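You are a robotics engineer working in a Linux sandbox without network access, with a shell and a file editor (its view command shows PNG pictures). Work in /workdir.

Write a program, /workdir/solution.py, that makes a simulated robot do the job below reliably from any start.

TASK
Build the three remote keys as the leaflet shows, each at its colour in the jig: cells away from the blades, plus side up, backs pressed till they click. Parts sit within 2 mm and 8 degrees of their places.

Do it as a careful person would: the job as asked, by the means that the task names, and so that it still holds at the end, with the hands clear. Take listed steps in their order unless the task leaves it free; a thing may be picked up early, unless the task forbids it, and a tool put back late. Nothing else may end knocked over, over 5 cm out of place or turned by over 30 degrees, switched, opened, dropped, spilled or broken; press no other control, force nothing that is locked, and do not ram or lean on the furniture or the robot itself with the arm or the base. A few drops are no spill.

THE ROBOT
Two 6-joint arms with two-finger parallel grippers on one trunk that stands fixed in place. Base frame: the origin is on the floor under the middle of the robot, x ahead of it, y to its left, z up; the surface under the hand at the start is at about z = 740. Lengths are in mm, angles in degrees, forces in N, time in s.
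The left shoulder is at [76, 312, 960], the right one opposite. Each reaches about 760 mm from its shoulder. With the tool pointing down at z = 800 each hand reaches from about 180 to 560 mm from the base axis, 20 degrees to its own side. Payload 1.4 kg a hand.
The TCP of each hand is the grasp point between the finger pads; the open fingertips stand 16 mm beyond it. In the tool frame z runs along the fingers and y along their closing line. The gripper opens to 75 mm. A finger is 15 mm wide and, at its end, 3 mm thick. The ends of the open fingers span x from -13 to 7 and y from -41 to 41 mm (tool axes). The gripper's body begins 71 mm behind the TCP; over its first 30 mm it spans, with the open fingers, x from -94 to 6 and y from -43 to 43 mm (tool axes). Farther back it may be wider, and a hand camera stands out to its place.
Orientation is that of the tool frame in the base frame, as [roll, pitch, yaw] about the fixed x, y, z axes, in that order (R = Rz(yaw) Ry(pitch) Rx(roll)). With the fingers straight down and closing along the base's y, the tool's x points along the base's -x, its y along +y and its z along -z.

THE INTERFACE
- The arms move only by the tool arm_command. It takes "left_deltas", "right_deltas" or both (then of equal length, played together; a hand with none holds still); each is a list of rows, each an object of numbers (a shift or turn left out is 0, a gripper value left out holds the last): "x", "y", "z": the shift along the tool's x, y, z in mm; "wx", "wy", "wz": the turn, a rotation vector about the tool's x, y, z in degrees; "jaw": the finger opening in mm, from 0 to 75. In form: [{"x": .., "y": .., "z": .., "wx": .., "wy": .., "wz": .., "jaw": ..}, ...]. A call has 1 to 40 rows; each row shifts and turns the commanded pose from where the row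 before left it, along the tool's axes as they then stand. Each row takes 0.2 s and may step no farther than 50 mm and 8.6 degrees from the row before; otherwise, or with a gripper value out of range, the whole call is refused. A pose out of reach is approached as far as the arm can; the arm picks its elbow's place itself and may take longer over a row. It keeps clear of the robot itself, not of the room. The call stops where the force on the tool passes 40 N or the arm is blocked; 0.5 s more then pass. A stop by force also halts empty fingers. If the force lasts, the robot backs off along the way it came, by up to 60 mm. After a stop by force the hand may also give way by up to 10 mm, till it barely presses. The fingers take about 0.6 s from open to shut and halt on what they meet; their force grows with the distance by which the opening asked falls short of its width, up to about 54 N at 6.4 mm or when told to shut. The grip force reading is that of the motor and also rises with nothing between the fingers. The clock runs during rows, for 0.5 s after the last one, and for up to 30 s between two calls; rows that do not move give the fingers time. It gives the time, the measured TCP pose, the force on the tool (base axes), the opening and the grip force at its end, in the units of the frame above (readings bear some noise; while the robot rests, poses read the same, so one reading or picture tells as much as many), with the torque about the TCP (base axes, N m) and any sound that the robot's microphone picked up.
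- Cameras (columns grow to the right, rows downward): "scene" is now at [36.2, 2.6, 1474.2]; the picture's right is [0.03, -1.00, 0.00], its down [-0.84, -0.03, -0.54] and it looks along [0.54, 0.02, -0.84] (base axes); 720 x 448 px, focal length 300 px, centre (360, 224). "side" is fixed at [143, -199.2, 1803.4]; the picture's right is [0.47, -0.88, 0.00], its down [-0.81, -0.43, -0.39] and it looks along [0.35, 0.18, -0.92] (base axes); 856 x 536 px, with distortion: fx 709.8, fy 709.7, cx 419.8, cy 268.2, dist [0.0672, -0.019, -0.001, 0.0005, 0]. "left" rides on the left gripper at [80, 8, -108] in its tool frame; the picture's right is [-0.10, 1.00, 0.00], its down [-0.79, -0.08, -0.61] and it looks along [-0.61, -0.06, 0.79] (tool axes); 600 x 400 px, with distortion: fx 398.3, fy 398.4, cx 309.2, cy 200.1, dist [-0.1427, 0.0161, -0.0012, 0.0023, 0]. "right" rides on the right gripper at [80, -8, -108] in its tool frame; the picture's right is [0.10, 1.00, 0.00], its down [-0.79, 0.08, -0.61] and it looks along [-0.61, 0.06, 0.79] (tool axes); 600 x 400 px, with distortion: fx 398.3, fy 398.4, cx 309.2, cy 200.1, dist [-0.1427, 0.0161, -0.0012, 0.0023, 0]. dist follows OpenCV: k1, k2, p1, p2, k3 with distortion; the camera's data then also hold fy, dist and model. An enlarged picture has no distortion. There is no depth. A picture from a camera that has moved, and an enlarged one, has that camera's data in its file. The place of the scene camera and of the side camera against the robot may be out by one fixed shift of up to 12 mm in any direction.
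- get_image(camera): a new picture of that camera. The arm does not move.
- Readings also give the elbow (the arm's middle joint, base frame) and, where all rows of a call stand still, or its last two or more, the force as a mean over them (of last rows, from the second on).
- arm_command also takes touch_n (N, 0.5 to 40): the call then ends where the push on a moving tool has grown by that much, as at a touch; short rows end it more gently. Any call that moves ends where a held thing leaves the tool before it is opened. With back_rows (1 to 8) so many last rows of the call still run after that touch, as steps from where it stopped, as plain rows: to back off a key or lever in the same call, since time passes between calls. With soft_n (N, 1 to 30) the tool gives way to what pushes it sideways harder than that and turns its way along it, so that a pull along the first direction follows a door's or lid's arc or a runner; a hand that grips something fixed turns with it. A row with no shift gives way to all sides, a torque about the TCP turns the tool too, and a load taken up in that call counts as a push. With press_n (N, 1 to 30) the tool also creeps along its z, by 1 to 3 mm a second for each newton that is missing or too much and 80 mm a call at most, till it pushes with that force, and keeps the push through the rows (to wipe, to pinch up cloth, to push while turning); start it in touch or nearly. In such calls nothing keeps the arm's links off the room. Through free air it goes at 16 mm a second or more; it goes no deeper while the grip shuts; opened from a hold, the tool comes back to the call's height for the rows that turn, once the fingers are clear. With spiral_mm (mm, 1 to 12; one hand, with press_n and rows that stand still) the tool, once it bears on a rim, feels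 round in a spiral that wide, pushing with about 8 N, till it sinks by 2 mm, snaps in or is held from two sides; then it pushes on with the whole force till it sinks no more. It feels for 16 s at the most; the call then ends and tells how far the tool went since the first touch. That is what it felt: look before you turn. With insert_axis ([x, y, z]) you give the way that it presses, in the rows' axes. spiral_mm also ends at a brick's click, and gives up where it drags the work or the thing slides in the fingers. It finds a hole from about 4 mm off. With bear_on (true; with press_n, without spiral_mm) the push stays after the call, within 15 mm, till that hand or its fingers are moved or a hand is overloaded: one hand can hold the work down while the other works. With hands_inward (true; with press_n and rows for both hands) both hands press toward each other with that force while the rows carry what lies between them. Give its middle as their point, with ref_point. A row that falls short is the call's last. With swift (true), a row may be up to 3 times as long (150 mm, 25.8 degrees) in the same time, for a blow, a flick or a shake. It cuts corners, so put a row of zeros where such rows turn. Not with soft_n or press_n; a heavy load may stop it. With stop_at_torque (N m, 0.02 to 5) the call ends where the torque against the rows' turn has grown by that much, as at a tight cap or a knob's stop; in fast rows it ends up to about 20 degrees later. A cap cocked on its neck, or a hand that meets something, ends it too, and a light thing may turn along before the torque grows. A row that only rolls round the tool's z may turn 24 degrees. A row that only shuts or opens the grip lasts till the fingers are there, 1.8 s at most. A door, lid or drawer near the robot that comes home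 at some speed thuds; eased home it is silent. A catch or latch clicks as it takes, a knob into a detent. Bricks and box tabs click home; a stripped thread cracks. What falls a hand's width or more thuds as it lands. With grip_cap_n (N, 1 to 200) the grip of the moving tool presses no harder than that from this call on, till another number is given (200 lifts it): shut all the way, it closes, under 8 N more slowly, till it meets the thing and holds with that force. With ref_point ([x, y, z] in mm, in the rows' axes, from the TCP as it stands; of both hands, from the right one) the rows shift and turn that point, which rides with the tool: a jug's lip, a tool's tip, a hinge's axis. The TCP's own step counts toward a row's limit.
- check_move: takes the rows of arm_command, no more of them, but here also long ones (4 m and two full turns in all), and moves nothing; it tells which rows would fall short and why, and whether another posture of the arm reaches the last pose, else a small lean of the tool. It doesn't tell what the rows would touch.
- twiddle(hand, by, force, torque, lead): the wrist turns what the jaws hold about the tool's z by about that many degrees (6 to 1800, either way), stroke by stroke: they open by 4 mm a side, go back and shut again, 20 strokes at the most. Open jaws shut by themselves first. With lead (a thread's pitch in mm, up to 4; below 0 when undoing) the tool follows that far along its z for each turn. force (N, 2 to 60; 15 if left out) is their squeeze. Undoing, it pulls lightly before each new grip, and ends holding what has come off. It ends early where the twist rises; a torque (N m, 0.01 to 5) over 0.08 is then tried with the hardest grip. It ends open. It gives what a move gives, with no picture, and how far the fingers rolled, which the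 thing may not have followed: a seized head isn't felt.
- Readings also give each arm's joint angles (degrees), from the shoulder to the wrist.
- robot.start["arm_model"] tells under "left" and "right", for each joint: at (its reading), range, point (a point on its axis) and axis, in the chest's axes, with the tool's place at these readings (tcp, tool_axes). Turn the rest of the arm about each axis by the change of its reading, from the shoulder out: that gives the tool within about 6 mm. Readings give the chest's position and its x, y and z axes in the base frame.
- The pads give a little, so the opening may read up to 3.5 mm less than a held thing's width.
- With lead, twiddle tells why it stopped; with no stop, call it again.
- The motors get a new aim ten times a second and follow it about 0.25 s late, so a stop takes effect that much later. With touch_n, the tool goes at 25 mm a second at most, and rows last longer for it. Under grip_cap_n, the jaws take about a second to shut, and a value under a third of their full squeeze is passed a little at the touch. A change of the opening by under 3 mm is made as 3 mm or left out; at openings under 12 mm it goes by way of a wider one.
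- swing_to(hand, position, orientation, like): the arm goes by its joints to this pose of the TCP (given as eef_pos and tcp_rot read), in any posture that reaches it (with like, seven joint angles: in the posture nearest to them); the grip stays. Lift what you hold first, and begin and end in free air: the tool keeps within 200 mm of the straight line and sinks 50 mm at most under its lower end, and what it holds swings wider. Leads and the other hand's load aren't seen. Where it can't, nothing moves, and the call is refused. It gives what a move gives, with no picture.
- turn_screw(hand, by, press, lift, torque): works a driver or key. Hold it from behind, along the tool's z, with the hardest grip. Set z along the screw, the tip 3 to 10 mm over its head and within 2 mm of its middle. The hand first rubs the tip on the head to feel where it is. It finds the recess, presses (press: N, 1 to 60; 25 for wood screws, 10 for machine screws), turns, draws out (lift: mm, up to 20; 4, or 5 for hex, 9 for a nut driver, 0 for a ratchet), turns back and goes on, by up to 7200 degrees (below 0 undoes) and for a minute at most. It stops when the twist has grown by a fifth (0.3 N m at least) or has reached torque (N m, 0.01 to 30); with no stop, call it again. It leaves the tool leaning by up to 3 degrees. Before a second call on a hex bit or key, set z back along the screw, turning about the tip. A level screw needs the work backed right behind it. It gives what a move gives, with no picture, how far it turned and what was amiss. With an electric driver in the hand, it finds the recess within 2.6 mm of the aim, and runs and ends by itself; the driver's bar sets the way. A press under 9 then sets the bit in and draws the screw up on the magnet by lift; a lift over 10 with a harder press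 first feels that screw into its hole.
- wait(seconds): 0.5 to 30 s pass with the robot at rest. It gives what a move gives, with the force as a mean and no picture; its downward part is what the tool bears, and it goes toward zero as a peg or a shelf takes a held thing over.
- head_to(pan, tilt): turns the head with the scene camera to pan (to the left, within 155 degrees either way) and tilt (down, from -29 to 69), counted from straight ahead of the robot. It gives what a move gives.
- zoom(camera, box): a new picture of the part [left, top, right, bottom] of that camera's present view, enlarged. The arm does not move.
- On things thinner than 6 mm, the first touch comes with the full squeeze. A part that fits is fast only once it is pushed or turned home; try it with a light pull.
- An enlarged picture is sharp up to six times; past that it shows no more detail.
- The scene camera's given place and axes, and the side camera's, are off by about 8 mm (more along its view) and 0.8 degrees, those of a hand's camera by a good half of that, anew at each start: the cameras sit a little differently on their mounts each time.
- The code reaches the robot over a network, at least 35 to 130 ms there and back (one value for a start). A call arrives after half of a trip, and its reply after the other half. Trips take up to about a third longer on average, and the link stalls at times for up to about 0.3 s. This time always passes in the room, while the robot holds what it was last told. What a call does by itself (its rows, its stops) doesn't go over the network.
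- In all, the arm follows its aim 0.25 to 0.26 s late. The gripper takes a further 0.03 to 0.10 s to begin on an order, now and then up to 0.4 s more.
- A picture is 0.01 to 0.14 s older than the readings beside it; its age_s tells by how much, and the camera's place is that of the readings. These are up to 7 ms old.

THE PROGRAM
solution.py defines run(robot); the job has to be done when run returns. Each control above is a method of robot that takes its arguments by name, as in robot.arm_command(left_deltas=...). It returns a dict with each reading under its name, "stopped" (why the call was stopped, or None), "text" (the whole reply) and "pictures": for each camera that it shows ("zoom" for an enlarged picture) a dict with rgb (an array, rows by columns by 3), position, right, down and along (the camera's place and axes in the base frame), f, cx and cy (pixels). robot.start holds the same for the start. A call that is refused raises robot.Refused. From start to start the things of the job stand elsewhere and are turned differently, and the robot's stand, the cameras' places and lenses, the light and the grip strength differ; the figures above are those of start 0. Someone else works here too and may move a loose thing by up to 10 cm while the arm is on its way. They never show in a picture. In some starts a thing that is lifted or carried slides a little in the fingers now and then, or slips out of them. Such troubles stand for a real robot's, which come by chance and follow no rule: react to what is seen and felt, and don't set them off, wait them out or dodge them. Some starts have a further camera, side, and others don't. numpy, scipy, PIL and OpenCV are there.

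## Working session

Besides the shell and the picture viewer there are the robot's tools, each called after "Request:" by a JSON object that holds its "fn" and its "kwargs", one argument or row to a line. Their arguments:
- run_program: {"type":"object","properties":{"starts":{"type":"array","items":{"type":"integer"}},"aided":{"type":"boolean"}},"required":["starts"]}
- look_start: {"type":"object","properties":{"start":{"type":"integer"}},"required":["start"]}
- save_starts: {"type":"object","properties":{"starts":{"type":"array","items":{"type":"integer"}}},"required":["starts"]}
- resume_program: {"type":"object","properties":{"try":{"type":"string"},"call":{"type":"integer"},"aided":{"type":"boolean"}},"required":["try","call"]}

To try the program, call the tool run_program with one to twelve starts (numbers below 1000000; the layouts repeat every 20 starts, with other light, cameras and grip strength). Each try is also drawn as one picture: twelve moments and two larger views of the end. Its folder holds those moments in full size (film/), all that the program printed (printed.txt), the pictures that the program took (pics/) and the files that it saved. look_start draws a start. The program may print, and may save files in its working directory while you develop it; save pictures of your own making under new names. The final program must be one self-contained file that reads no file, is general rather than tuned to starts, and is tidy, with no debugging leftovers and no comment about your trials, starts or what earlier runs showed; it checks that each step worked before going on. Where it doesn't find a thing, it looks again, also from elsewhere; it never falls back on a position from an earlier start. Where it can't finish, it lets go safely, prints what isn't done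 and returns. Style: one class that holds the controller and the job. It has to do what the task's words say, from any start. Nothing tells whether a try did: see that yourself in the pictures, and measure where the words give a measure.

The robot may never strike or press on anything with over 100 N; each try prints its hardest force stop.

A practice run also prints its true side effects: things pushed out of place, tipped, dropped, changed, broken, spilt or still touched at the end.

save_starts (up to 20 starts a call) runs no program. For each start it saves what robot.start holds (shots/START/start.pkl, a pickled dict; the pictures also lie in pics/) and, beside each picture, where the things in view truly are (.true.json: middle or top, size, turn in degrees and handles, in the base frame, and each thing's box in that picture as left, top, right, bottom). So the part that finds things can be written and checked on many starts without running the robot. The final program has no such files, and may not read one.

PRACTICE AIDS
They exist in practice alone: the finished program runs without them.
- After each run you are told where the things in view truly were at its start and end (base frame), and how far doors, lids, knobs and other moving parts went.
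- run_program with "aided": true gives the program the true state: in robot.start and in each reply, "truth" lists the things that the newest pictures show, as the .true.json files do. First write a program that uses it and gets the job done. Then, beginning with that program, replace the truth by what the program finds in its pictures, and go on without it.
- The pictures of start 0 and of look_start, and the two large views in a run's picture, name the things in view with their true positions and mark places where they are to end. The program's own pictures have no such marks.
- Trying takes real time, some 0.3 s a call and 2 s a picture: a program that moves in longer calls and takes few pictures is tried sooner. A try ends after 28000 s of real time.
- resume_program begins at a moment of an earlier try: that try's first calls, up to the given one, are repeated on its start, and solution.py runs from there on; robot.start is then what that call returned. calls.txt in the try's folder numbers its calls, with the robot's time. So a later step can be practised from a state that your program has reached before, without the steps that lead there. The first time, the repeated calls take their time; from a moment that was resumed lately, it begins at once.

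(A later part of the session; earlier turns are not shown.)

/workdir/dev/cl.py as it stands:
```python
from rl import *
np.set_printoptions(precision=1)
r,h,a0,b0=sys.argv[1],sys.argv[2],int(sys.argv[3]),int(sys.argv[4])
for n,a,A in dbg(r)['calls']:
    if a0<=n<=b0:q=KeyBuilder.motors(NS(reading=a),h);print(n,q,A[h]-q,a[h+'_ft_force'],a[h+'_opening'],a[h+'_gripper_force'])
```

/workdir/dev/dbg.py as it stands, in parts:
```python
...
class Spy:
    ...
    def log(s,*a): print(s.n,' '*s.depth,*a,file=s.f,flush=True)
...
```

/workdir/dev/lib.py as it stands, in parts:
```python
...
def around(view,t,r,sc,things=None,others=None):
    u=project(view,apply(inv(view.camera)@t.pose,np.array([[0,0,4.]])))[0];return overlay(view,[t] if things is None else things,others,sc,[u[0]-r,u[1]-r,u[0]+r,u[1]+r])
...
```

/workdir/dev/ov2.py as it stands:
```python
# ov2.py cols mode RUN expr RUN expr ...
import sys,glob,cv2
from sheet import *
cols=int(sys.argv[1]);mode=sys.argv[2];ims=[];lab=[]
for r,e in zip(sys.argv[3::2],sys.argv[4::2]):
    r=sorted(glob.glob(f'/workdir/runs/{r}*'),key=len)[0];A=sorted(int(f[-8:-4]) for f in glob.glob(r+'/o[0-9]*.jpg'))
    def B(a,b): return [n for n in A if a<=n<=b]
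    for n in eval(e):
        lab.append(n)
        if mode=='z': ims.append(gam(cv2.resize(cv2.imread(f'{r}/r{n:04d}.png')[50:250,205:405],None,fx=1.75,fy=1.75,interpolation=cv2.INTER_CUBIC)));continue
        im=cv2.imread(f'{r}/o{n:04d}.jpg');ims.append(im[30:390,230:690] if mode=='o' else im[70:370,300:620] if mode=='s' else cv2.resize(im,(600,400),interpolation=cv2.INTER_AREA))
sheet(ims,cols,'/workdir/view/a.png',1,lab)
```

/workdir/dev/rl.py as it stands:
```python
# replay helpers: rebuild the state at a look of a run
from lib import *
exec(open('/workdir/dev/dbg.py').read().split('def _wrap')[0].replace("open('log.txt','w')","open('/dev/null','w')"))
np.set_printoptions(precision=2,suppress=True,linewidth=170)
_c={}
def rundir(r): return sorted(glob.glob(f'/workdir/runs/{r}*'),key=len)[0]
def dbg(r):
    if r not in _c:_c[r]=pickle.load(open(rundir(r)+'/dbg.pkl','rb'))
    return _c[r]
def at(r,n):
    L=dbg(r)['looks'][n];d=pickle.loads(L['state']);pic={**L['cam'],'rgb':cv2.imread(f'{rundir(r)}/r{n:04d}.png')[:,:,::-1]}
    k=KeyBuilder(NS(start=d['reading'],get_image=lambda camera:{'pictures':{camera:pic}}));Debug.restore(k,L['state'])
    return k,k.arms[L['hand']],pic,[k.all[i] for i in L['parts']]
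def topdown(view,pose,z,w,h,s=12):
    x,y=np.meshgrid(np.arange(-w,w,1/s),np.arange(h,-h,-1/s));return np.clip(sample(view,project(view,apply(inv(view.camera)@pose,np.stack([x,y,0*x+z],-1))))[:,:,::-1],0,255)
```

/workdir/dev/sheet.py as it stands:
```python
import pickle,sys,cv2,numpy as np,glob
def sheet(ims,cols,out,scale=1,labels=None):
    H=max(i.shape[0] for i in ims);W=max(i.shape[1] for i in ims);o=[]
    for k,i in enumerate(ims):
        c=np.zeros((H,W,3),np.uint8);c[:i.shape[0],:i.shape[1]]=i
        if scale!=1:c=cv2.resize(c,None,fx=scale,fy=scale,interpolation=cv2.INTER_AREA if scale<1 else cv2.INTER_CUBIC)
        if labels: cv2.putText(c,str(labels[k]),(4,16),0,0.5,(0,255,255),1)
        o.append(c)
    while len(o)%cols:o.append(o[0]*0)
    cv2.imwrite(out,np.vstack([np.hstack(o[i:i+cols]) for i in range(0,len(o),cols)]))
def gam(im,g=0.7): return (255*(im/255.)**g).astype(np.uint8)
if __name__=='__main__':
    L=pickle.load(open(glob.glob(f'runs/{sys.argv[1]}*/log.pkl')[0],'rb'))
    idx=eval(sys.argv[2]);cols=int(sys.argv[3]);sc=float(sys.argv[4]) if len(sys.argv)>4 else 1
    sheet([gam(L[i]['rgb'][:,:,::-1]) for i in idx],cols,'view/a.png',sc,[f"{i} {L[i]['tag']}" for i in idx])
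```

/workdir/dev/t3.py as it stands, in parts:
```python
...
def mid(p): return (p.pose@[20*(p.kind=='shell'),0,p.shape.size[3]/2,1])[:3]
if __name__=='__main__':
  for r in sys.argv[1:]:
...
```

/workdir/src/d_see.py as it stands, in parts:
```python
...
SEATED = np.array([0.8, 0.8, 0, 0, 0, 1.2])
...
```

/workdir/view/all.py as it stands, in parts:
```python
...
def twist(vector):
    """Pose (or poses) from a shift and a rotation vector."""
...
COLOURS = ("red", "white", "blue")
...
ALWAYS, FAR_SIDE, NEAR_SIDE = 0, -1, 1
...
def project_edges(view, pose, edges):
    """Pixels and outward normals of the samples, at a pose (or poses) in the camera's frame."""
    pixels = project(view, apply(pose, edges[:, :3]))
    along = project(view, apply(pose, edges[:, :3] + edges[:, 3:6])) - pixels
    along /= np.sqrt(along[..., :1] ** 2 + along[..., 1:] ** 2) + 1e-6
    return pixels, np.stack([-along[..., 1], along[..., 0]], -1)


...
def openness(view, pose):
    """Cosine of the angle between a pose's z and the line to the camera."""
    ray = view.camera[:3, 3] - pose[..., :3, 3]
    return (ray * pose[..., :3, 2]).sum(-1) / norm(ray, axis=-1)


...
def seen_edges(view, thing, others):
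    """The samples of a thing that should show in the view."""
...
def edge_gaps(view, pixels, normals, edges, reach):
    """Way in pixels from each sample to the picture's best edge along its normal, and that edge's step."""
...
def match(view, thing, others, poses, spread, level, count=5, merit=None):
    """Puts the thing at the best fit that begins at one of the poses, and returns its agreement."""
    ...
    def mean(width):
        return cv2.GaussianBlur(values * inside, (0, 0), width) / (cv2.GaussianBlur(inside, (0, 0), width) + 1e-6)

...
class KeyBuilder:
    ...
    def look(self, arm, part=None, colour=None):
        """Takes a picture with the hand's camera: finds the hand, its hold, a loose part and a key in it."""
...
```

```bash
cd /workdir; dev/lg 029_start6 599 694 | grep -v servo | cut -c1-160; cd dev; python3 cl.py 029_start6 right 682 692
```

```text
599 look r cam 0.86/585/1 jump 1.0 0.2
599 SEATED? shell [0.2 -0.9 0.6 1.9 1.8] flat [0.3 -0.4 0.3] 0.85 0.81
599 FIT_PART back white
599 plan 74 right turn 0 tool [556.4 -138.4 766.8 20.8 -13.7 23.5] w 38 0.0s
599 PICK back7 
599 plan 74 right turn 0 tool [556.4 -138.4 766.8 20.8 -13.7 23.5] w 38 0.0s
601 look r cam 0.82/596/1 jump 3.7 0.2 back 0.96 [552.8 -132.0 748.6 20.8 5.0 30.5]
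603 look r cam 0.84/587/1 jump 0.9 0.2 back 0.99 [552.7 -131.8 748.6 20.6 4.8 30.3]
605 look r cam 0.84/580/1 jump 0.5 0.1 back 0.93 [552.7 -131.8 748.6 20.6 4.8 30.3]
618 look r cam 0.83/554/1 jump 0.8 0.1 back 0.93 [552.7 -131.9 748.6 20.6 4.7 30.3]
619 jaw 34.5 37.1 25.3
621 look r cam 0.81/571/1 jump 1.2 0.1 held 0.94 [-5.9 0 -18.8 -0.1 19.8 -0.3] at [553.7 -141.8 790.9 20.5 4.4 30.2]
622 INSERT right white 0
623 look r cam 0.87/638/1 jump 3.6 0.2 held 0.83 [-5.9 0 -18.8 -0.1 19.8 -0.4] at [475.9 -16.5 796.4 0.3 -0.1 2.2]
625 look r cam 0.82/605/1 jump 0.5 0.1 held 0.82 [-5.8 0 -18.8 -0.2 19.7 -0.5] at [478.5 -15.3 771.4 0 -0.1 2.1]
625 SNAP_ON right white 0
625 TUCK_IN right white 0
628 look r cam 0.82/599/1 jump 0.3 0.1 held 0.86 [-5.9 0 -18.8 -0.3 19.8 -0.4] at [479.5 -14.5 763.7 1.5 -0.7 1.9]
631 look r cam 0.80/593/1 jump 0.5 0.1 held 0.85 [-5.8 -0.1 -18.8 -0.3 20.3 -0.4] at [478.7 -15.4 761.0 1.6 -0.5 1.9]
637 tucked 2.5 [-1.7 -2.3 1.7]
639 jaw 30.0 37.1 51.2
650 pressed 35 [-1.1 -0.9 33.5]
652 look r cam 0.81/566/1 jump 2.1 0.2 held 0.86 [-5.4 0.2 -18.2 2.1 20.2 -0.2] at [479.5 -16.5 759.9 3.2 -0.8 2.2]
654 look r cam 0.81/611/1 jump 1.1 0.1 held 0.93 [-5.4 0.2 -18.2 2.2 20.2 -0.1] at [480.8 -15.5 771.8 3.3 -1.0 2.5]
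654 TUCK_IN right white 0
658 look r cam 0.80/598/1 jump 1.1 0.2 held 0.92 [-5.4 0.2 -18.2 2.2 20.3 -0.1] at [479.0 -15.1 762.5 2.0 -0.8 2.3]
667 look r cam 0.81/600/1 jump 0.6 0.1 held 0.81 [-5.4 0.2 -18.1 2.2 20.2 -0.1] at [479.5 -14.1 764.9 1.9 -0.9 2.2]
671 look r cam 0.80/600/1 jump 0.3 0.1 held 0.88 [-5.4 0.2 -18.1 2.2 20.2 -0.1] at [478.7 -16.0 764.9 1.8 -0.5 2.0]
673 look r cam 0.80/591/1 jump 0.1 0.1 held 0.91 [-5.4 0.2 -18.1 2.2 20.3 -0.1] at [480.1 -15.3 761.8 1.8 -0.8 2.0]
680 tucked 2.9 [-1.1 -2.0 1.3]
682 jaw 30.0 37.1 51.7
687 SOUND heard: snap ['stopped', 'text', 'time', 'chest position', 'chest axes', 'head pan, tilt', 'heard', 'truth', 'pictures']
687 pressed 20 [2.9 0.6 17.2]
688 SOUND heard: pop ['stopped', 'text', 'time', 'chest position', 'chest axes', 'head pan, tilt', 'heard', 'truth', 'pictures']
689 look r cam 0.79/581/1 jump 0.7 0 held 0.90 [-5.5 0.2 -18.1 2.2 20.3 -0.1] at [479.4 -16.5 759.5 0.5 -0.1 2.3]
690 LET_GO right 12
691 jaw 50.0 49.9 0.0
694 look r cam 0.89/536/1 jump 1.0 0.1
694 SEATED? shell [0.7 -0.6 1.1 0.6 2.0] flat [0.6 0 -0.2] 0.73 0.72
694 FIT_PART back blue
694 plan 23 right turn 180 tool [557.7 -258.3 768.9 0 -5.0 1.9] w 38 0.1s
694 PICK back8 
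694 plan 23 right turn 180 tool [557.7 -258.3 768.9 0 -5.0 1.9] w 38 0.1s
682 [ 38.2  53.1  73.2  34.6 100.9  31.6] [0.5 2.  1.7 2.7 1.  0.3] [-2.3, -1.5, 4.4] 37.1 51.7
683 [ 38.   53.1  73.2  34.3 100.8  31.4] [ 0.3  2.1  1.9  1.  -0.6  0.4] [3.7, 3.3, 8.5] 37.1 51.7
684 [ 38.2  53.2  73.4  34.3 100.8  31.5] [ 0.2  3.1  2.3  1.4 -0.8  0.2] [-4.4, -3.1, 8.0] 37.1 51.4
685 [ 38.2  53.2  73.4  34.1 100.7  31.5] [ 0.2  4.   3.   2.  -0.9  0.3] [0.7, 1.2, 11.4] 37.1 51.7
686 [ 38.   53.3  73.5  34.  100.5  31.4] [ 0.4  5.   3.5  2.5 -1.   0.4] [-1.9, -0.8, 14.9] 37.1 51.1
687 [ 38.   53.3  73.7  33.8 100.4  31.4] [ 0.4  6.   4.   3.1 -1.2  0.4] [2.9, 0.6, 17.2] 37.1 52.0
688 [ 38.   52.9  73.4  34.1 100.9  31.2] [ 0.4  0.3  1.  -0.6 -0.5  0.5] [-4.9, -3.6, 0.8] 37.1 52.1
690 [ 38.1  52.8  73.3  34.  101.   31.2] [ 0.2 -0.2  0.6 -0.4 -0.1  0.2] [-0.8, 0.7, 0.1] 37.1 51.6
691 [ 38.   52.8  73.3  34.  101.   31.2] [ 0.3 -0.2  0.6 -0.4 -0.1  0.2] [0.0, 0.2, 0.3] 49.9 0.0
692 [ 38.6  49.2  72.1  38.4 101.   31.6] [ 0.5 -1.6  1.3 -0.1  0.3  0.7] [1.3, 0.4, -1.6] 49.9 0.0
```

```bash
cd /workdir/dev; python3 ov2.py 3 o 029_start27 "[635,527,455]" 029_start6 "[279,334]" 029_start10 "[406]"
```

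```text
(no output)
```

View /workdir/view/a.png

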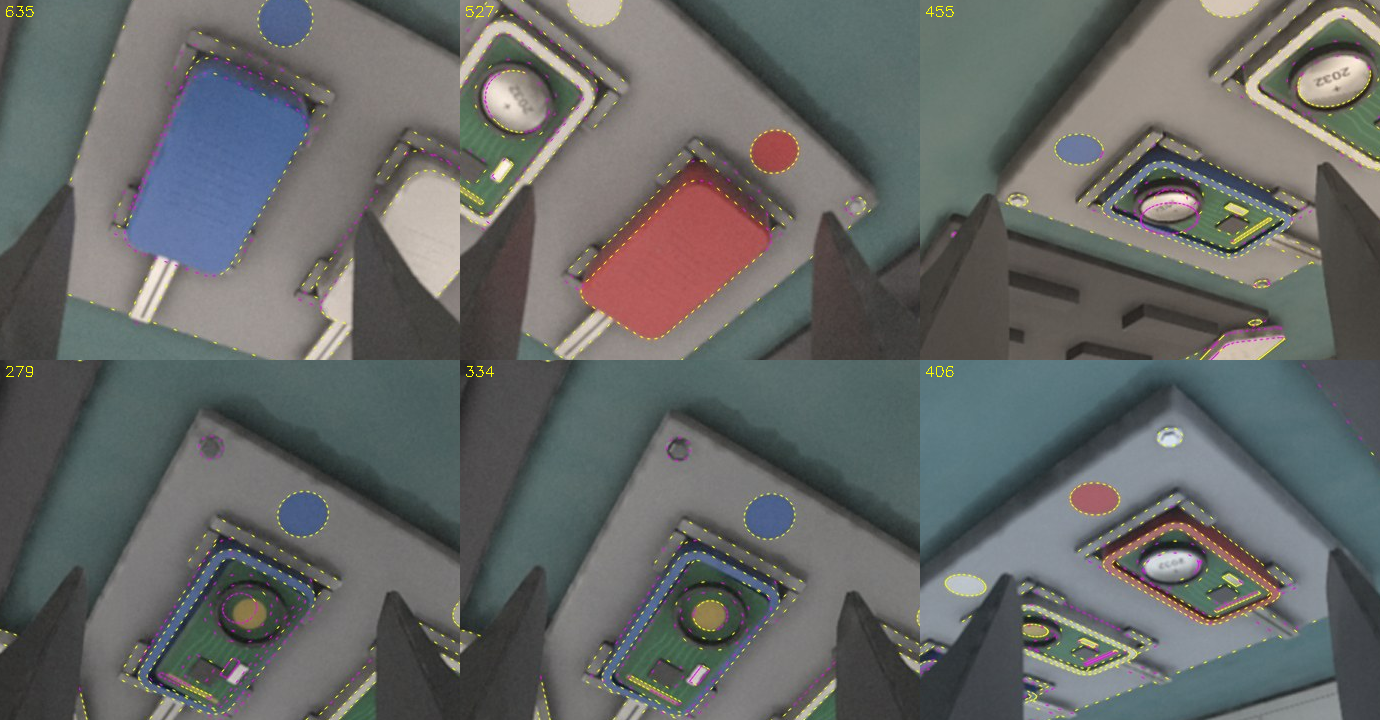

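```bash
cd /workdir/dev; export OMP_NUM_THREADS=1; cat > ks.py <<'E'
from rl import *
import re
def seated_looks(pat,what):
    for d in sorted(x for p in pat for x in glob.glob(f'/workdir/runs/{p}_*')):
        r=d.split('/')[-1];cur=None
        for l in open(d+'/log.txt'):
            w=l.split()
            if len(w)>3 and w[1]=='FIT_PART':cur=w[2:4];first=True
            if len(w)>2 and w[1]=='SEATED?' and cur and cur[0]==what:
                yield r,int(w[0]),cur[1],first;first=False
if __name__=='__main__':
  ims=[];lab=[]
  for r,n,c,first in seated_looks(['028','029'],'back'):
    if not first:continue
    k,arm,pic,P=at(r,n);v=k.look(arm);p=k.all[COLOURS.index(c)];ot=[o for o in v.others if o is not p]
    seat=k.nests[c];s=match(v,p,ot,seat@twist(k.rng.normal(size=(300,6))*SEATED),SEATED,2,2)
    e=seen_edges(v,p,ot);u,nn=project_edges(v,inv(v.camera)@p.pose,e);g,st=edge_gaps(v,u,nn,e,3)
    grp=np.where(e[:,0]>34.5,3,np.where(e[:,9]==FAR_SIDE,0,np.where(e[:,2]<2,1,2)))
    print(r[4:],c[0],'%.2f op %.2f'%(s,openness(v,p.pose)),' '.join('| %d %.2f %+.1f'%((grp==i).sum(),np.mean((abs(g)<.8)&(st>3),where=grp==i),np.median(g[(grp==i)&(st>3)])) for i in range(4)))
    if c=='blue' and len(ims)<6: ims.append(cv2.resize(around(v,p,95,2.4,others=ot),(440,440)));lab.append(r[4:])
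  sheet(ims,3,'/workdir/view/a.png',1,lab)
E
python3 ks.py 2>&1 | grep -v Warn
```

```text
start4 r 0.77 op 0.56 | 30 0.70 +0.2 | 21 0.90 +0.1 | 28 0.68 -0.2 | 9 0.56 +0.1
start4 w 0.92 op 0.64 | 30 0.97 +0.0 | 13 0.85 +0.0 | 28 1.00 +0.1 | 11 0.82 +0.2
start4 b 0.91 op 0.72 | 30 0.97 -0.3 | 13 0.92 -0.2 | 28 0.82 -0.1 | 11 1.00 +0.1
start5 r 0.96 op 0.72 | 31 1.00 +0.0 | 12 0.92 -0.1 | 27 0.93 +0.0 | 11 1.00 -0.0
start5 w 0.94 op 0.79 | 30 0.90 -0.1 | 15 0.87 -0.1 | 28 1.00 +0.1 | 11 1.00 -0.0
start5 b 0.91 op 0.80 | 30 1.00 -0.3 | 14 0.86 -0.2 | 28 0.82 -0.0 | 11 1.00 -0.2
start6 r 0.73 op 0.63 | 30 0.67 -0.1 | 21 0.86 -0.0 | 28 0.57 -0.0 | 11 0.82 -0.1
start6 w 0.90 op 0.79 | 30 0.97 -0.1 | 13 0.85 -0.3 | 28 0.96 +0.1 | 11 1.00 -0.0
start0 r 0.87 op 0.73 | 30 0.90 -0.0 | 27 0.85 -0.3 | 28 0.79 +0.1 | 11 1.00 +0.2
start0 w 0.90 op 0.81 | 30 0.97 -0.1 | 17 0.71 -0.1 | 28 0.96 +0.1 | 11 1.00 -0.2
start0 b 0.52 op 0.80 | 30 0.73 -0.3 | 20 0.15 -1.9 | 28 0.32 +0.1 | 11 0.91 -0.3
start10 r 0.75 op 0.74 | 30 0.83 -0.3 | 17 0.82 -0.2 | 28 0.50 -0.3 | 11 0.91 -0.1
start10 w 0.92 op 0.83 | 31 0.94 -0.1 | 19 0.95 -0.1 | 27 0.93 +0.1 | 11 1.00 -0.2
start10 b 0.76 op 0.82 | 30 0.97 -0.2 | 20 0.10 -1.4 | 28 0.93 +0.1 | 11 1.00 -0.2
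start23 r 0.88 op 0.58 | 30 1.00 +0.3 | 13 0.92 +0.0 | 28 0.89 +0.1 | 11 0.55 +0.2
start23 w 0.91 op 0.66 | 30 1.00 +0.1 | 13 0.85 -0.0 | 28 1.00 +0.2 | 11 0.82 +0.0
start23 b 0.90 op 0.74 | 30 1.00 +0.0 | 14 0.79 -0.2 | 28 0.86 +0.0 | 11 1.00 +0.1
start27 r 0.85 op 0.81 | 30 1.00 -0.1 | 13 0.85 -0.5 | 28 0.68 +0.1 | 11 1.00 +0.1
start27 w 0.81 op 0.80 | 30 0.83 -0.0 | 17 0.71 -0.4 | 28 0.93 +0.2 | 11 1.00 +0.1
start27 b 0.59 op 0.88 | 31 0.97 +0.0 | 19 0.05 -2.2 | 27 0.37 +1.1 | 11 1.00 -0.2
start31 r 0.94 op 0.68 | 30 1.00 +0.1 | 13 0.92 -0.1 | 28 0.86 -0.0 | 11 1.00 +0.1
start31 w 0.93 op 0.74 | 30 1.00 -0.1 | 17 0.76 -0.3 | 28 1.00 +0.2 | 11 1.00 -0.1
start31 b 0.84 op 0.81 | 30 0.80 -0.2 | 16 0.81 -0.3 | 28 0.79 +0.0 | 11 1.00 -0.0
start6 r 0.89 op 0.64 | 30 0.97 +0.0 | 13 0.85 -0.1 | 28 0.82 +0.1 | 11 0.91 +0.1
start6 w 0.72 op 0.80 | 30 0.70 +0.6 | 28 0.68 +0.4 | 28 0.82 +0.2 | 11 0.91 -0.1
start6 b 0.81 op 0.80 | 30 0.90 -0.2 | 28 0.57 -0.2 | 28 0.82 -0.1 | 11 1.00 -0.3
```

View /workdir/view/a.png

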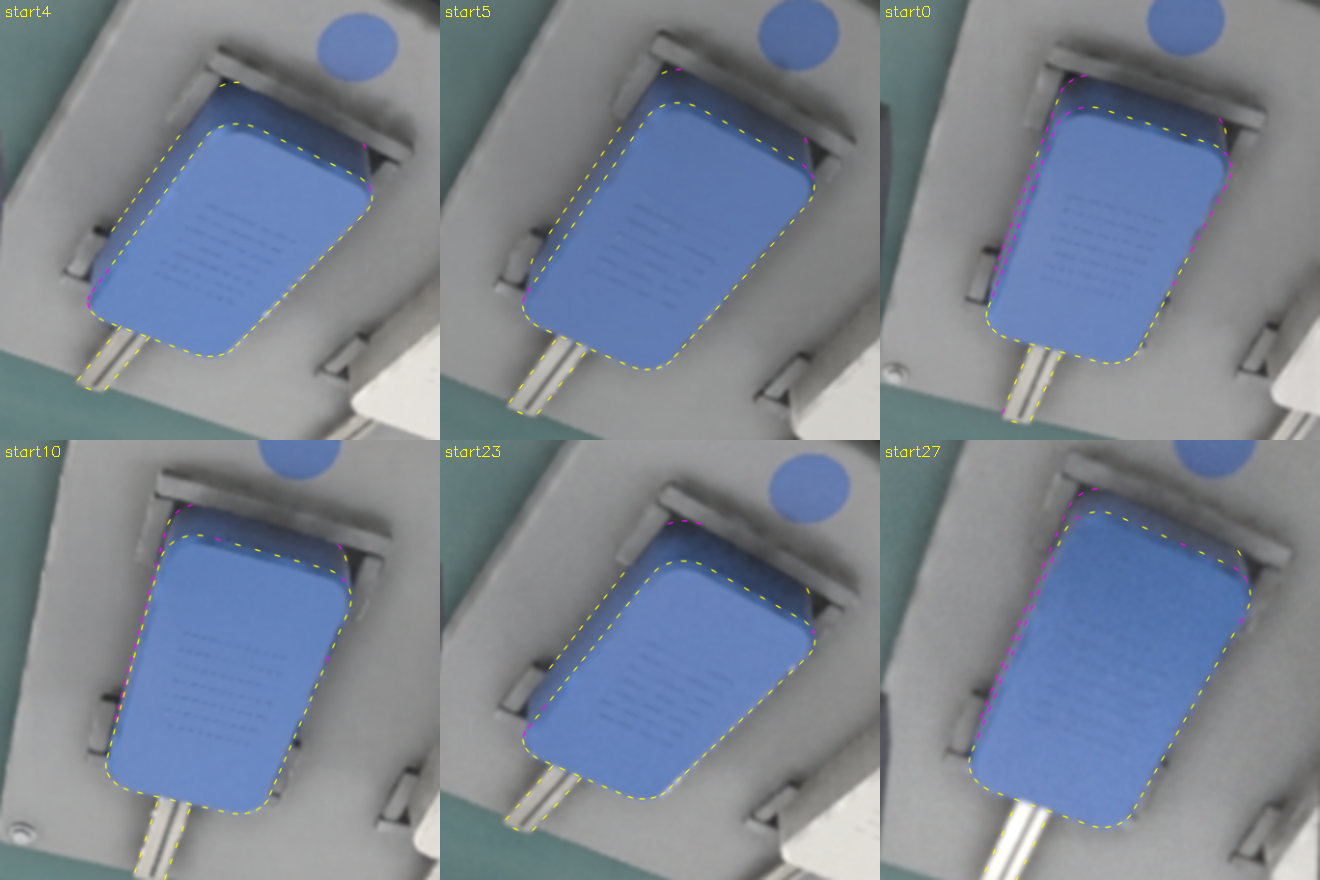

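```bash
cd /workdir; dev/lg 029_start6 255 352 | grep -v "servo\|NUDGE" | cut -c1-150; echo; dev/lg 029_start10 296 310 | cut -c1-150; cd dev; python3 cl.py 029_start10 right 304 310;  python3 cl.py 029_start6 right 268 278
```

```text
255 look r cam 0.91/792/1 jump 0.9 0.2 held 0.82 [15.7 -0.2 -20.7 0 -0.2 -0.6] at [480.5 -90.6 795.4 0.1 -0.1 2.3]
257 look r cam 0.90/619/1 jump 0.9 0.2 held 0.79 [15.7 -0.2 -20.7 0 -0.2 -0.6] at [479.0 -91.4 766.2 0 0.3 2.2]
257 TUCK_IN right blue 0
262 look r cam 0.90/632/1 jump 0.5 0.1 held 0.79 [15.6 -0.1 -21.3 -0.1 2.1 -0.5] at [482.6 -88.9 762.2 2.6 1.0 2.3]
266 look r cam 0.89/611/1 jump 1.0 0.1 held 0.78 [16.4 -0.1 -21.7 -0.2 -0.1 -0.6] at [482.7 -89.9 759.1 2.3 -3.4 2.0]
268 look r cam 0.90/627/1 jump 1.0 0.1 held 0.84 [16.4 -0.1 -21.7 -0.2 -0.1 -0.6] at [482.0 -88.9 762.8 2.8 -1.7 2.3]
272 look r cam 0.87/596/1 jump 0.5 0.1 held 0.79 [16.4 -0.1 -21.7 -0.1 -0.1 -0.6] at [481.6 -90.6 758.1 3.1 -1.1 2.0]
274 tucked 0.9 [-1.0 -1.6 -0.0]
275 LET_GO right 
276 jaw 25.8 24.6 5.8
279 look r cam 0.84/579/1 jump 0.6 0.2
279 SEATED? board [0.9 3.4 -0.4 -1.0 8.2] flat [0.6 2.8 -1.3] 0.53 0.89
282 look r cam 0.85/891/1 jump 1.2 0.2
295 rubbed [-0.9 -10.6 2.8]
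299 look r cam 0.85/592/1 jump 1.3 0.1
299 SEATED? board [1.3 2.5 -0.8 -0.6 9.0] flat [0.7 1.7 0.6] 0.54 0.94
302 look r cam 0.86/834/1 jump 0.7 0.1
314 rubbed [-4.2 -13.5 2.2]
318 look r cam 0.87/582/1 jump 0.3 0.0
318 SEATED? board [-0.8 1.1 2.6 0.2 7.5] flat [1.0 1.9 0.2] 0.57 0.89
321 look r cam 0.86/940/1 jump 1.0 0.1
330 rubbed [7.7 -13.7 2.4]
334 look r cam 0.86/560/1 jump 1.3 0.1
334 SEATED? board [-0.1 0.9 1.9 -0.3 7.6] flat [1.2 1.2 -1.2] 0.57 0.90
337 look r cam 0.86/905/1 jump 0.6 0.1
346 rubbed [2.5 -10.2 3.4]
350 look r cam 0.88/563/1 jump 0.9 0.2
350 SEATED? board [1.0 0.8 -1.0 -0.4 0.5] flat [0.3 0.5 -0.4] 0.88 0.92
350 SURVEY

296 look r cam 0.92/729/1 jump 0.6 0.1 held 0.80 [16.4 -0.4 -19.8 0.1 -0.3 -1.1] at [518.4 -226.2 793.2 -0.1 0.3 -3.3]
298 look r cam 0.89/573/1 jump 0.6 0.1 held 0.80 [16.4 -0.4 -19.8 0.1 -0.3 -1.2] at [518.3 -225.6 766.4 -0.2 0.7 -3.3]
298 TUCK_IN right blue 0
301 servo 3 left [-0.3 -0.4 -0.7 -0.1 0 0.0] F [0.0 0.5 -1.4]
302 look r cam 0.88/572/1 jump 1.1 0.1 held 0.79 [16.4 -0.4 -19.8 0.1 -0.2 -1.2] at [521.5 -223.3 760.6 2.5 -1.3 -2.8]
302 servo 0 left [-0.2 0.8 -0.9 -0.1 0 0.2] F [0.0 0.5 -1.4]
303 servo 1 left [-1.3 0.2 0.2 0.1 0.2 0.1] F [-4.8 -1.5 3.8]
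304 look r cam 0.88/570/1 jump 0.2 0 held 0.80 [16.4 -0.4 -19.8 0 0 -1.2] at [520.3 -224.1 758.2 2.6 -1.0 -2.9]
305 tucked 0.5 [-0.8 -1.1 0.9]
306 LET_GO right 
307 STOPPED stopped in row 2 (right hand): the force on the tool passed its limit at 40 N (the readings are from after the stop); the commanded pose i
310 TROUBLE let_go stopped in row 2 (right hand): the force on the tool passed its limit at 40 N (the readings are from after the stop); the commanded
310 TROUBLE insert stopped in row 2 (right hand): the force on the tool passed its limit at 40 N (the readings are from after the stop); the commanded
310 TROUBLE fit_part stopped in row 2 (right hand): the force on the tool passed its limit at 40 N (the readings are from after the stop); the command
310 RECOVER
310 SURVEY
305 [ 7.4 56.2 68.2 51.3 88.1 10.7] [-0.6 -0.2  0.5  1.   0.5 -0.4] [9.2, 2.4, 1.9] 23.8 51.9
306 [ 7.6 56.2 68.3 51.3 87.9 10.7] [-0.2  0.   0.   0.2  0.1 -0. ] [3.7, 1.1, -0.9] 23.8 51.3
307 [ 7.8 56.  68.2 51.2 87.1 10.8] [-0.4  0.2  0.1  0.3  0.9 -0.1] [-2.0, -1.5, -0.1] 31.0 0.1
308 [ 7.6 53.6 66.2 56.9 87.1 10.7] [-0.2  2.6  2.1 -5.5  0.9 -0. ] [-0.4, 0.1, -1.2] 30.8 0.0
309 [ 7.6 53.7 66.3 56.8 87.  10.7] [-0.  -0.1 -0.   0.1  0.1 -0. ] [-4.3, 0.1, -0.3] 30.8 0.0
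310 [ 7.6 53.7 66.3 56.7 87.  10.7] [-0.  -0.1 -0.1  0.2  0.1 -0. ] [-0.3, -0.1, 0.7] 30.8 0.0
269 [26.2 55.  69.8 49.7 85.8 21.5] [-0.1  1.  -0.6  0.2 -0.2  0.4] [-5.0, -2.1, 1.6] 23.8 42.2
270 [26.3 54.9 69.8 49.7 85.8 21.4] [ 0.   1.1 -0.7  0.1 -0.3  0.3] [-4.3, -1.5, 0.9] 23.8 41.5
271 [26.  54.9 69.8 49.5 85.3 21.4] [-0.   0.6  0.1 -1.  -0.3  0.2] [-1.4, -0.4, 0.4] 23.8 41.4
273 [26.4 54.2 71.8 47.4 85.8 21.4] [ 0.3  0.   0.8  1.2  1.2 -0. ] [4.1, 2.7, 2.9] 23.8 41.8
274 [26.1 54.6 71.3 48.2 85.9 21.4] [ 0.1  1.3  0.4  2.3  1.1 -0.1] [0.6, 1.6, 0.8] 23.8 42.0
275 [26.3 54.5 71.2 47.9 85.9 21.4] [ 0.1 -0.1  0.6 -0.1 -0.  -0. ] [4.8, 0.5, -0.7] 23.8 41.9
276 [26.3 54.5 71.2 47.8 85.6 21.5] [ 0.1 -0.1  0.6  0.   0.3 -0.1] [3.6, 1.9, -0.1] 24.6 5.8
277 [26.  51.2 68.9 53.5 85.6 21.4] [-0.1 -1.3 -0.1  0.1  0.1 -0.2] [1.6, 0.1, -1.8] 24.6 6.3
278 [28.8 48.1 73.8 54.9 88.  -0.2] [ 0.3 -1.3  0.7  0.1  0.4 -0.2] [0.2, 0.4, 0.2] 74.9 0.1
```

```bash
cd /workdir/dev; cat > x.py <<'E'
from rl import *
import re
for d in sorted(glob.glob('/workdir/runs/02[6-9]_*')):
    r=d.split('/')[-1];C={c[0]:c[1] for c in dbg(r)['calls']};o=r+':'
    hand=None
    for l in open(d+'/log.txt'):
        w=l.split()
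        if len(w)>2 and w[1]=='look':hand={'r':'right','l':'left'}[w[2]]
        if len(w)>2 and w[1]=='jaw' and w[2] in('25.8','26.3','19.3'):
            n=int(w[0]);p=C[max(k for k in C if k<n)]
            o+=f"  [{p[hand+'_opening']}>{w[3]}/{w[4]}" if w[2]=='19.3' else f" {p[hand+'_gripper_force']} ask{w[2]}>{w[3]}/{w[4]}{'!' if C[n]['stopped'] else ''}]"
    print(o)
E
python3 x.py
```

```text
026_start1:  [29.9>23.8/31.1 31.0 ask26.3>25.9/0.0]  [29.9>23.4/30.7 30.1 ask26.3>26.3/0.1]  [29.9>23.8/30.8 30.5 ask26.3>26.6/0.0]
026_start2:  [30.0>23.4/24.7 24.7 ask26.3>26.4/0.1]  [29.6>23.9/29.9 30.0 ask26.3>25.8/0.0]  [29.8>23.9/30.5 29.6 ask26.3>26.0/0.0]
026_start9:  [30.0>23.1/32.1 31.7 ask26.3>26.2/0.1]  [30.0>23.7/41.9 42.9 ask26.3>26.9/0.0]  [30.0>23.3/31.2 32.1 ask26.3>26.2/0.0]
027_start9:
028_start10:
028_start4:  [30.0>23.1/27.0 27.3 ask26.3>26.3/0.1]  [29.8>23.8/32.7 32.8 ask26.3>25.7/0.1]  [30.0>23.1/31.8 32.4 ask26.3>26.3/0.1]
028_start5:  [30.0>23.2/39.8 40.3 ask26.3>26.2/0.1]  [30.0>23.2/41.3 40.2 ask26.3>26.2/0.0]  [30.0>23.7/51.0 50.8 ask26.3>26.7/0.1]
028_start6:  [30.0>23.8/41.0 41.2 ask26.3>26.9/0.1]  [29.6>23.0/35.2 36.3 ask26.3>26.1/0.2]  [30.0>23.0/31.2
029_start0:  [30.1>23.4/31.7 31.5 ask25.8>25.5/0.1]  [30.1>23.4/32.3 32.3 ask25.8>25.5/0.0]  [30.1>23.8/31.9 32.1 ask25.8>25.9/0.0]
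029_start10:  [30.0>23.4/36.3 36.1 ask25.8>26.2/0.1]  [29.4>23.6/46.1 46.4 ask25.8>25.6/0.1]  [30.0>23.8/51.4
029_start23:  [30.0>23.0/33.0 33.5 ask25.8>26.0/0.0]  [30.0>23.5/34.4 33.5 ask25.8>25.5/0.0]  [30.0>23.8/45.1 44.5 ask25.8>25.8/0.2]
029_start27:  [30.0>23.7/34.3 35.0 ask25.8>25.7/0.0]  [30.0>23.8/34.3 34.7 ask25.8>25.8/0.1]  [30.0>23.8/35.3 34.7 ask25.8>25.8/0.0]
029_start31:  [30.0>23.2/29.8 30.4 ask25.8>26.3/0.1]  [29.7>23.5/33.6 33.6 ask25.8>25.2/0.2]  [30.0>23.8/39.5 39.4 ask25.8>25.5/0.0]
029_start6:  [30.0>23.8/40.1 40.8 ask25.8>25.7/0.0]  [30.0>23.4/36.1 35.8 ask25.8>26.1/0.1]  [30.0>23.8/41.6 41.9 ask25.8>24.6/5.8]
```

```bash
cd /workdir; grep -n "^ *30[5-8]\b" runs/029_start10/calls.txt | cut -c1-420; grep -n STOPPED runs/028_start6/log.txt | cut -c1-100; cd dev; n=$(grep STOPPED ../runs/028_start6/log.txt | head -1 | cut -d' ' -f1); python3 cl.py 028_start6 right $((n-2)) $((n+1))
cat > ../solution.py <<'E'
def run(robot):
    def show(r): print(r['time'],r['right_opening'],r['right_gripper_force'],r['right_ft_force'],r['right_eef_pos'],str(r.get('stopped'))[:30])
    show(robot.start)
    show(robot.arm_command(right_deltas=[{'jaw':22.6},{},{}]))
    show(robot.arm_command(right_deltas=[{'jaw':25.8},{},{}]))
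E
```

```text
305:305 309.9 s arm_command
306:306 311.1 s arm_command
307:307 311.9 s arm_command
308:308 313.5 s arm_command
169:217     STOPPED stopped in row 2 (right hand): the force on the tool passed its limit at 40 N (t
215 [27.5 55.8 68.8 49.7 86.1  8.6] [-0.2 -0.4  0.8  0.6  0.2 -0.1] [0.8, 0.1, 2.6] 23.4 31.5
216 [27.6 55.8 68.8 49.6 86.1  8.6] [ 0.1 -0.   0.1 -0.1 -0.  -0.1] [-2.4, -1.2, 0.0] 23.4 31.0
217 [27.8 55.1 68.7 49.2 85.3  8.9] [-0.1  0.7  0.2  0.3  0.8 -0.4] [-0.5, -0.5, 0.7] 26.1 0.1
218 [27.6 52.8 67.5 54.8 85.3  8.9] [ 0.1  3.   1.4 -5.3  0.8 -0.4] [-0.3, 0.6, -2.6] 26.1 0.0
```

Request:
{"fn": "resume_program", "kwargs": {
  "try": "029_start10",
  "call": 306,
  "aided": true
}}

```text
start 10: the program ran to its end; ended at 314 s after 2 calls; force stops 0; side effects: fob board is still touched; picture: runs/030_start10/film.png
truly, at the start (base frame, mm): key shell middle [541.0, 91.0, 759.0], turned -90.0 degrees; circuit board middle [495.0, -332.0, 759.0], turned -94.0 degrees; coin cell middle [639.0, 149.0, 757.0], turned -94.0 degrees; key shell middle [523.0, 33.0, 759.0], turned -96.0 degrees; circuit board middle [491.0, -396.0, 759.0], turned -94.0 degrees; coin cell middle [634.0, 103.0, 748.0], turned -85.0 degrees; key shell middle [549.0, 155.0, 759.0], turned -88.0 degrees; circuit board middle [493.0, -455.0, 759.0], turned -90.0 degrees; coin cell middle [633.0, 42.0, 748.0], turned -99.0 degrees; key back middle [708.0, -447.0, 744.0], turned 17.0 degrees; key back middle [600.0, -216.0, 756.0], turned 7.0 degrees; key back middle [581.0, -402.0, 754.0], turned -94.0 degrees; leaflet middle [795.0, -126.0, 873.0], turned -95.0 degrees
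truly, at the end (base frame, mm): key shell middle [551.0, -79.0, 756.0], turned -94.0 degrees; circuit board middle [523.0, -226.0, 759.0], turned -94.0 degrees; coin cell middle [639.0, 149.0, 757.0], turned -94.0 degrees; key shell middle [546.0, -155.0, 756.0], turned -94.0 degrees; circuit board middle [526.0, -154.0, 759.0], turned -94.0 degrees; coin cell middle [634.0, 103.0, 748.0], turned -85.0 degrees; key shell middle [542.0, -229.0, 756.0], turned -94.0 degrees; circuit board middle [532.0, -78.0, 759.0], turned -94.0 degrees; coin cell middle [633.0, 42.0, 748.0], turned -99.0 degrees; key back middle [708.0, -447.0, 744.0], turned 17.0 degrees; key back middle [392.0, -144.0, 744.0], turned 86.0 degrees; key back middle [581.0, -402.0, 754.0], turned -94.0 degrees; leaflet middle [795.0, -126.0, 873.0], turned -95.0 degrees
311.1 23.8 51.8 [3.1, 0.7, -1.0] [504.2, -226.1, 775.6] None
312.3 24.1 14.2 [3.6, 0.7, -0.7] [504.7, -226.6, 775.4] None
313.9 26.0 0.3 [-0.7, -0.9, 0.1] [504.7, -225.0, 776.6] None
```

```bash
cd /workdir; dev/lg 029_start6 456 506 | grep -v "servo" | cut -c1-140; echo; dev/lg 029_start23 192 204 | grep -v servo| cut -c1-150; cd dev; python3 ov2.py 4 s 029_start6 "B(456,506)[:12]"
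```

```text
456 look l cam 0.84/891/1 jump 0.7 0.0
456 SEATED? cell [-0.8 0 -0.1 0 2.6] flat [-0.8 0.1 0.0] 0.99 1.00
456 FIT_PART cell blue
456 plan 105 left turn None tool [564.6 220.3 767.7 6.2 1.2 -67.7] w 20 0.1s
456 PICK cell11 
458 look l cam 0.85/89/1 jump 0.8 0.1 cell 0.74 [564.1 225.8 754.1 -3.2 52.2 -76.1]
458 plan 104 left turn None tool [564.4 221.1 768.1 5.9 -3.0 -67.7] w 20 0.1s
460 look l cam 0.65/270/2 jump 2.4 1.1 cell 0.28 [564.1 225.8 754.1 -3.2 52.2 -76.1]
462 look l cam 0.57/103/2 jump 1.3 1.0 cell 0.32 [564.1 225.8 754.1 -3.2 52.2 -76.1]
464 look l cam 0.52/75/2 jump 2.1 0.6 cell 0.16 [564.1 225.8 754.1 -3.2 52.2 -76.1]
467 look l cam 0.56/76/2 jump 1.9 1.1 cell 0.39 [564.1 225.8 754.1 -3.2 52.2 -76.1]
471 look l cam 0.51/74/2 jump 2.5 0.1 cell 0.45 [564.4 225.6 754.3 -3.1 51.0 -76.0]
476 look l cam 0.46/75/2 jump 0.6 0.2 cell 0.31 [564.4 225.6 754.3 -3.1 51.0 -76.0]
477 jaw 16.5 18.7 19.2
479 look l cam 0.75/346/1 jump 1.3 1.1 held 0.70 [-0.9 -1.2 -13.3 -20.9 52.6 -25.8] at [562.7 223.9 796.5 -9.4 49.7 -84.0]
479 SET_DOWN left 
481 look l cam 0.69/770/3 jump 1.7 0.5 held 0.83 [5.0 -0.7 -15.9 -22.9 52.2 -34.2] at [333.6 -37.6 800.4 0.7 12.6 -78.3]
483 look l cam 0.51/576/2 jump 0.7 0.3 held 0.54 [12.4 -0.1 -15.0 -23.6 57.0 -43.0] at [347.7 -55.0 762.8 2.3 18.4 -76.9]
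489 LET_GO left 8
490 jaw 28.0 27.7 0.0
492 look l cam 0.65/754/2 jump 0.6 0.2 cell LOST
492 TROUBLE set_down a cell is not where it was
492 TROUBLE fit_part a cell is not where it was
492 RECOVER
492 SURVEY
502 FIT_PART cell blue
502 plan 3 right turn 330 tool [338.1 -48.1 756.2 0 0.0 42.0] w 20 0.8s
502 PICK cell11 
502 plan 3 right turn 330 tool [338.1 -48.1 756.2 0 0.0 42.0] w 20 0.8s
504 look r cam 0.86/521/1 jump 1.1 0.2 cell 1.00 [338.3 -48.3 740.0 0 0 -18.0]F
506 look r cam 0.85/321/1 jump 0.4 0.1 cell 0.99 [338.3 -48.3 740.0 0 0 -18.0]F

193 look r cam 0.86/521/1 jump 0.6 0.1 held 0.68 [5.8 -9.0 -25.2 -11.7 16.3 -38.9] at [473.8 69.9 760.9 2.4 -1.3 6.8]
196 look r cam 0.86/512/1 jump 0.4 0.1 held 0.68 [5.8 -9.0 -25.2 -12.0 16.4 -39.1] at [474.9 70.7 758.7 2.5 -1.5 6.7]
199 tucked 1.3 [-1.0 -1.3 2.0]
200 LET_GO right 
201 jaw 25.8 25.5 0.0
204 look r cam 0.90/690/1 jump 0.5 0.1
204 SEATED? board [0.9 1.9 -0.4 -1.1 8.4] flat [0.6 1.4 -0.2] 0.53 0.92
204 NUDGE right board3 white True 6
```

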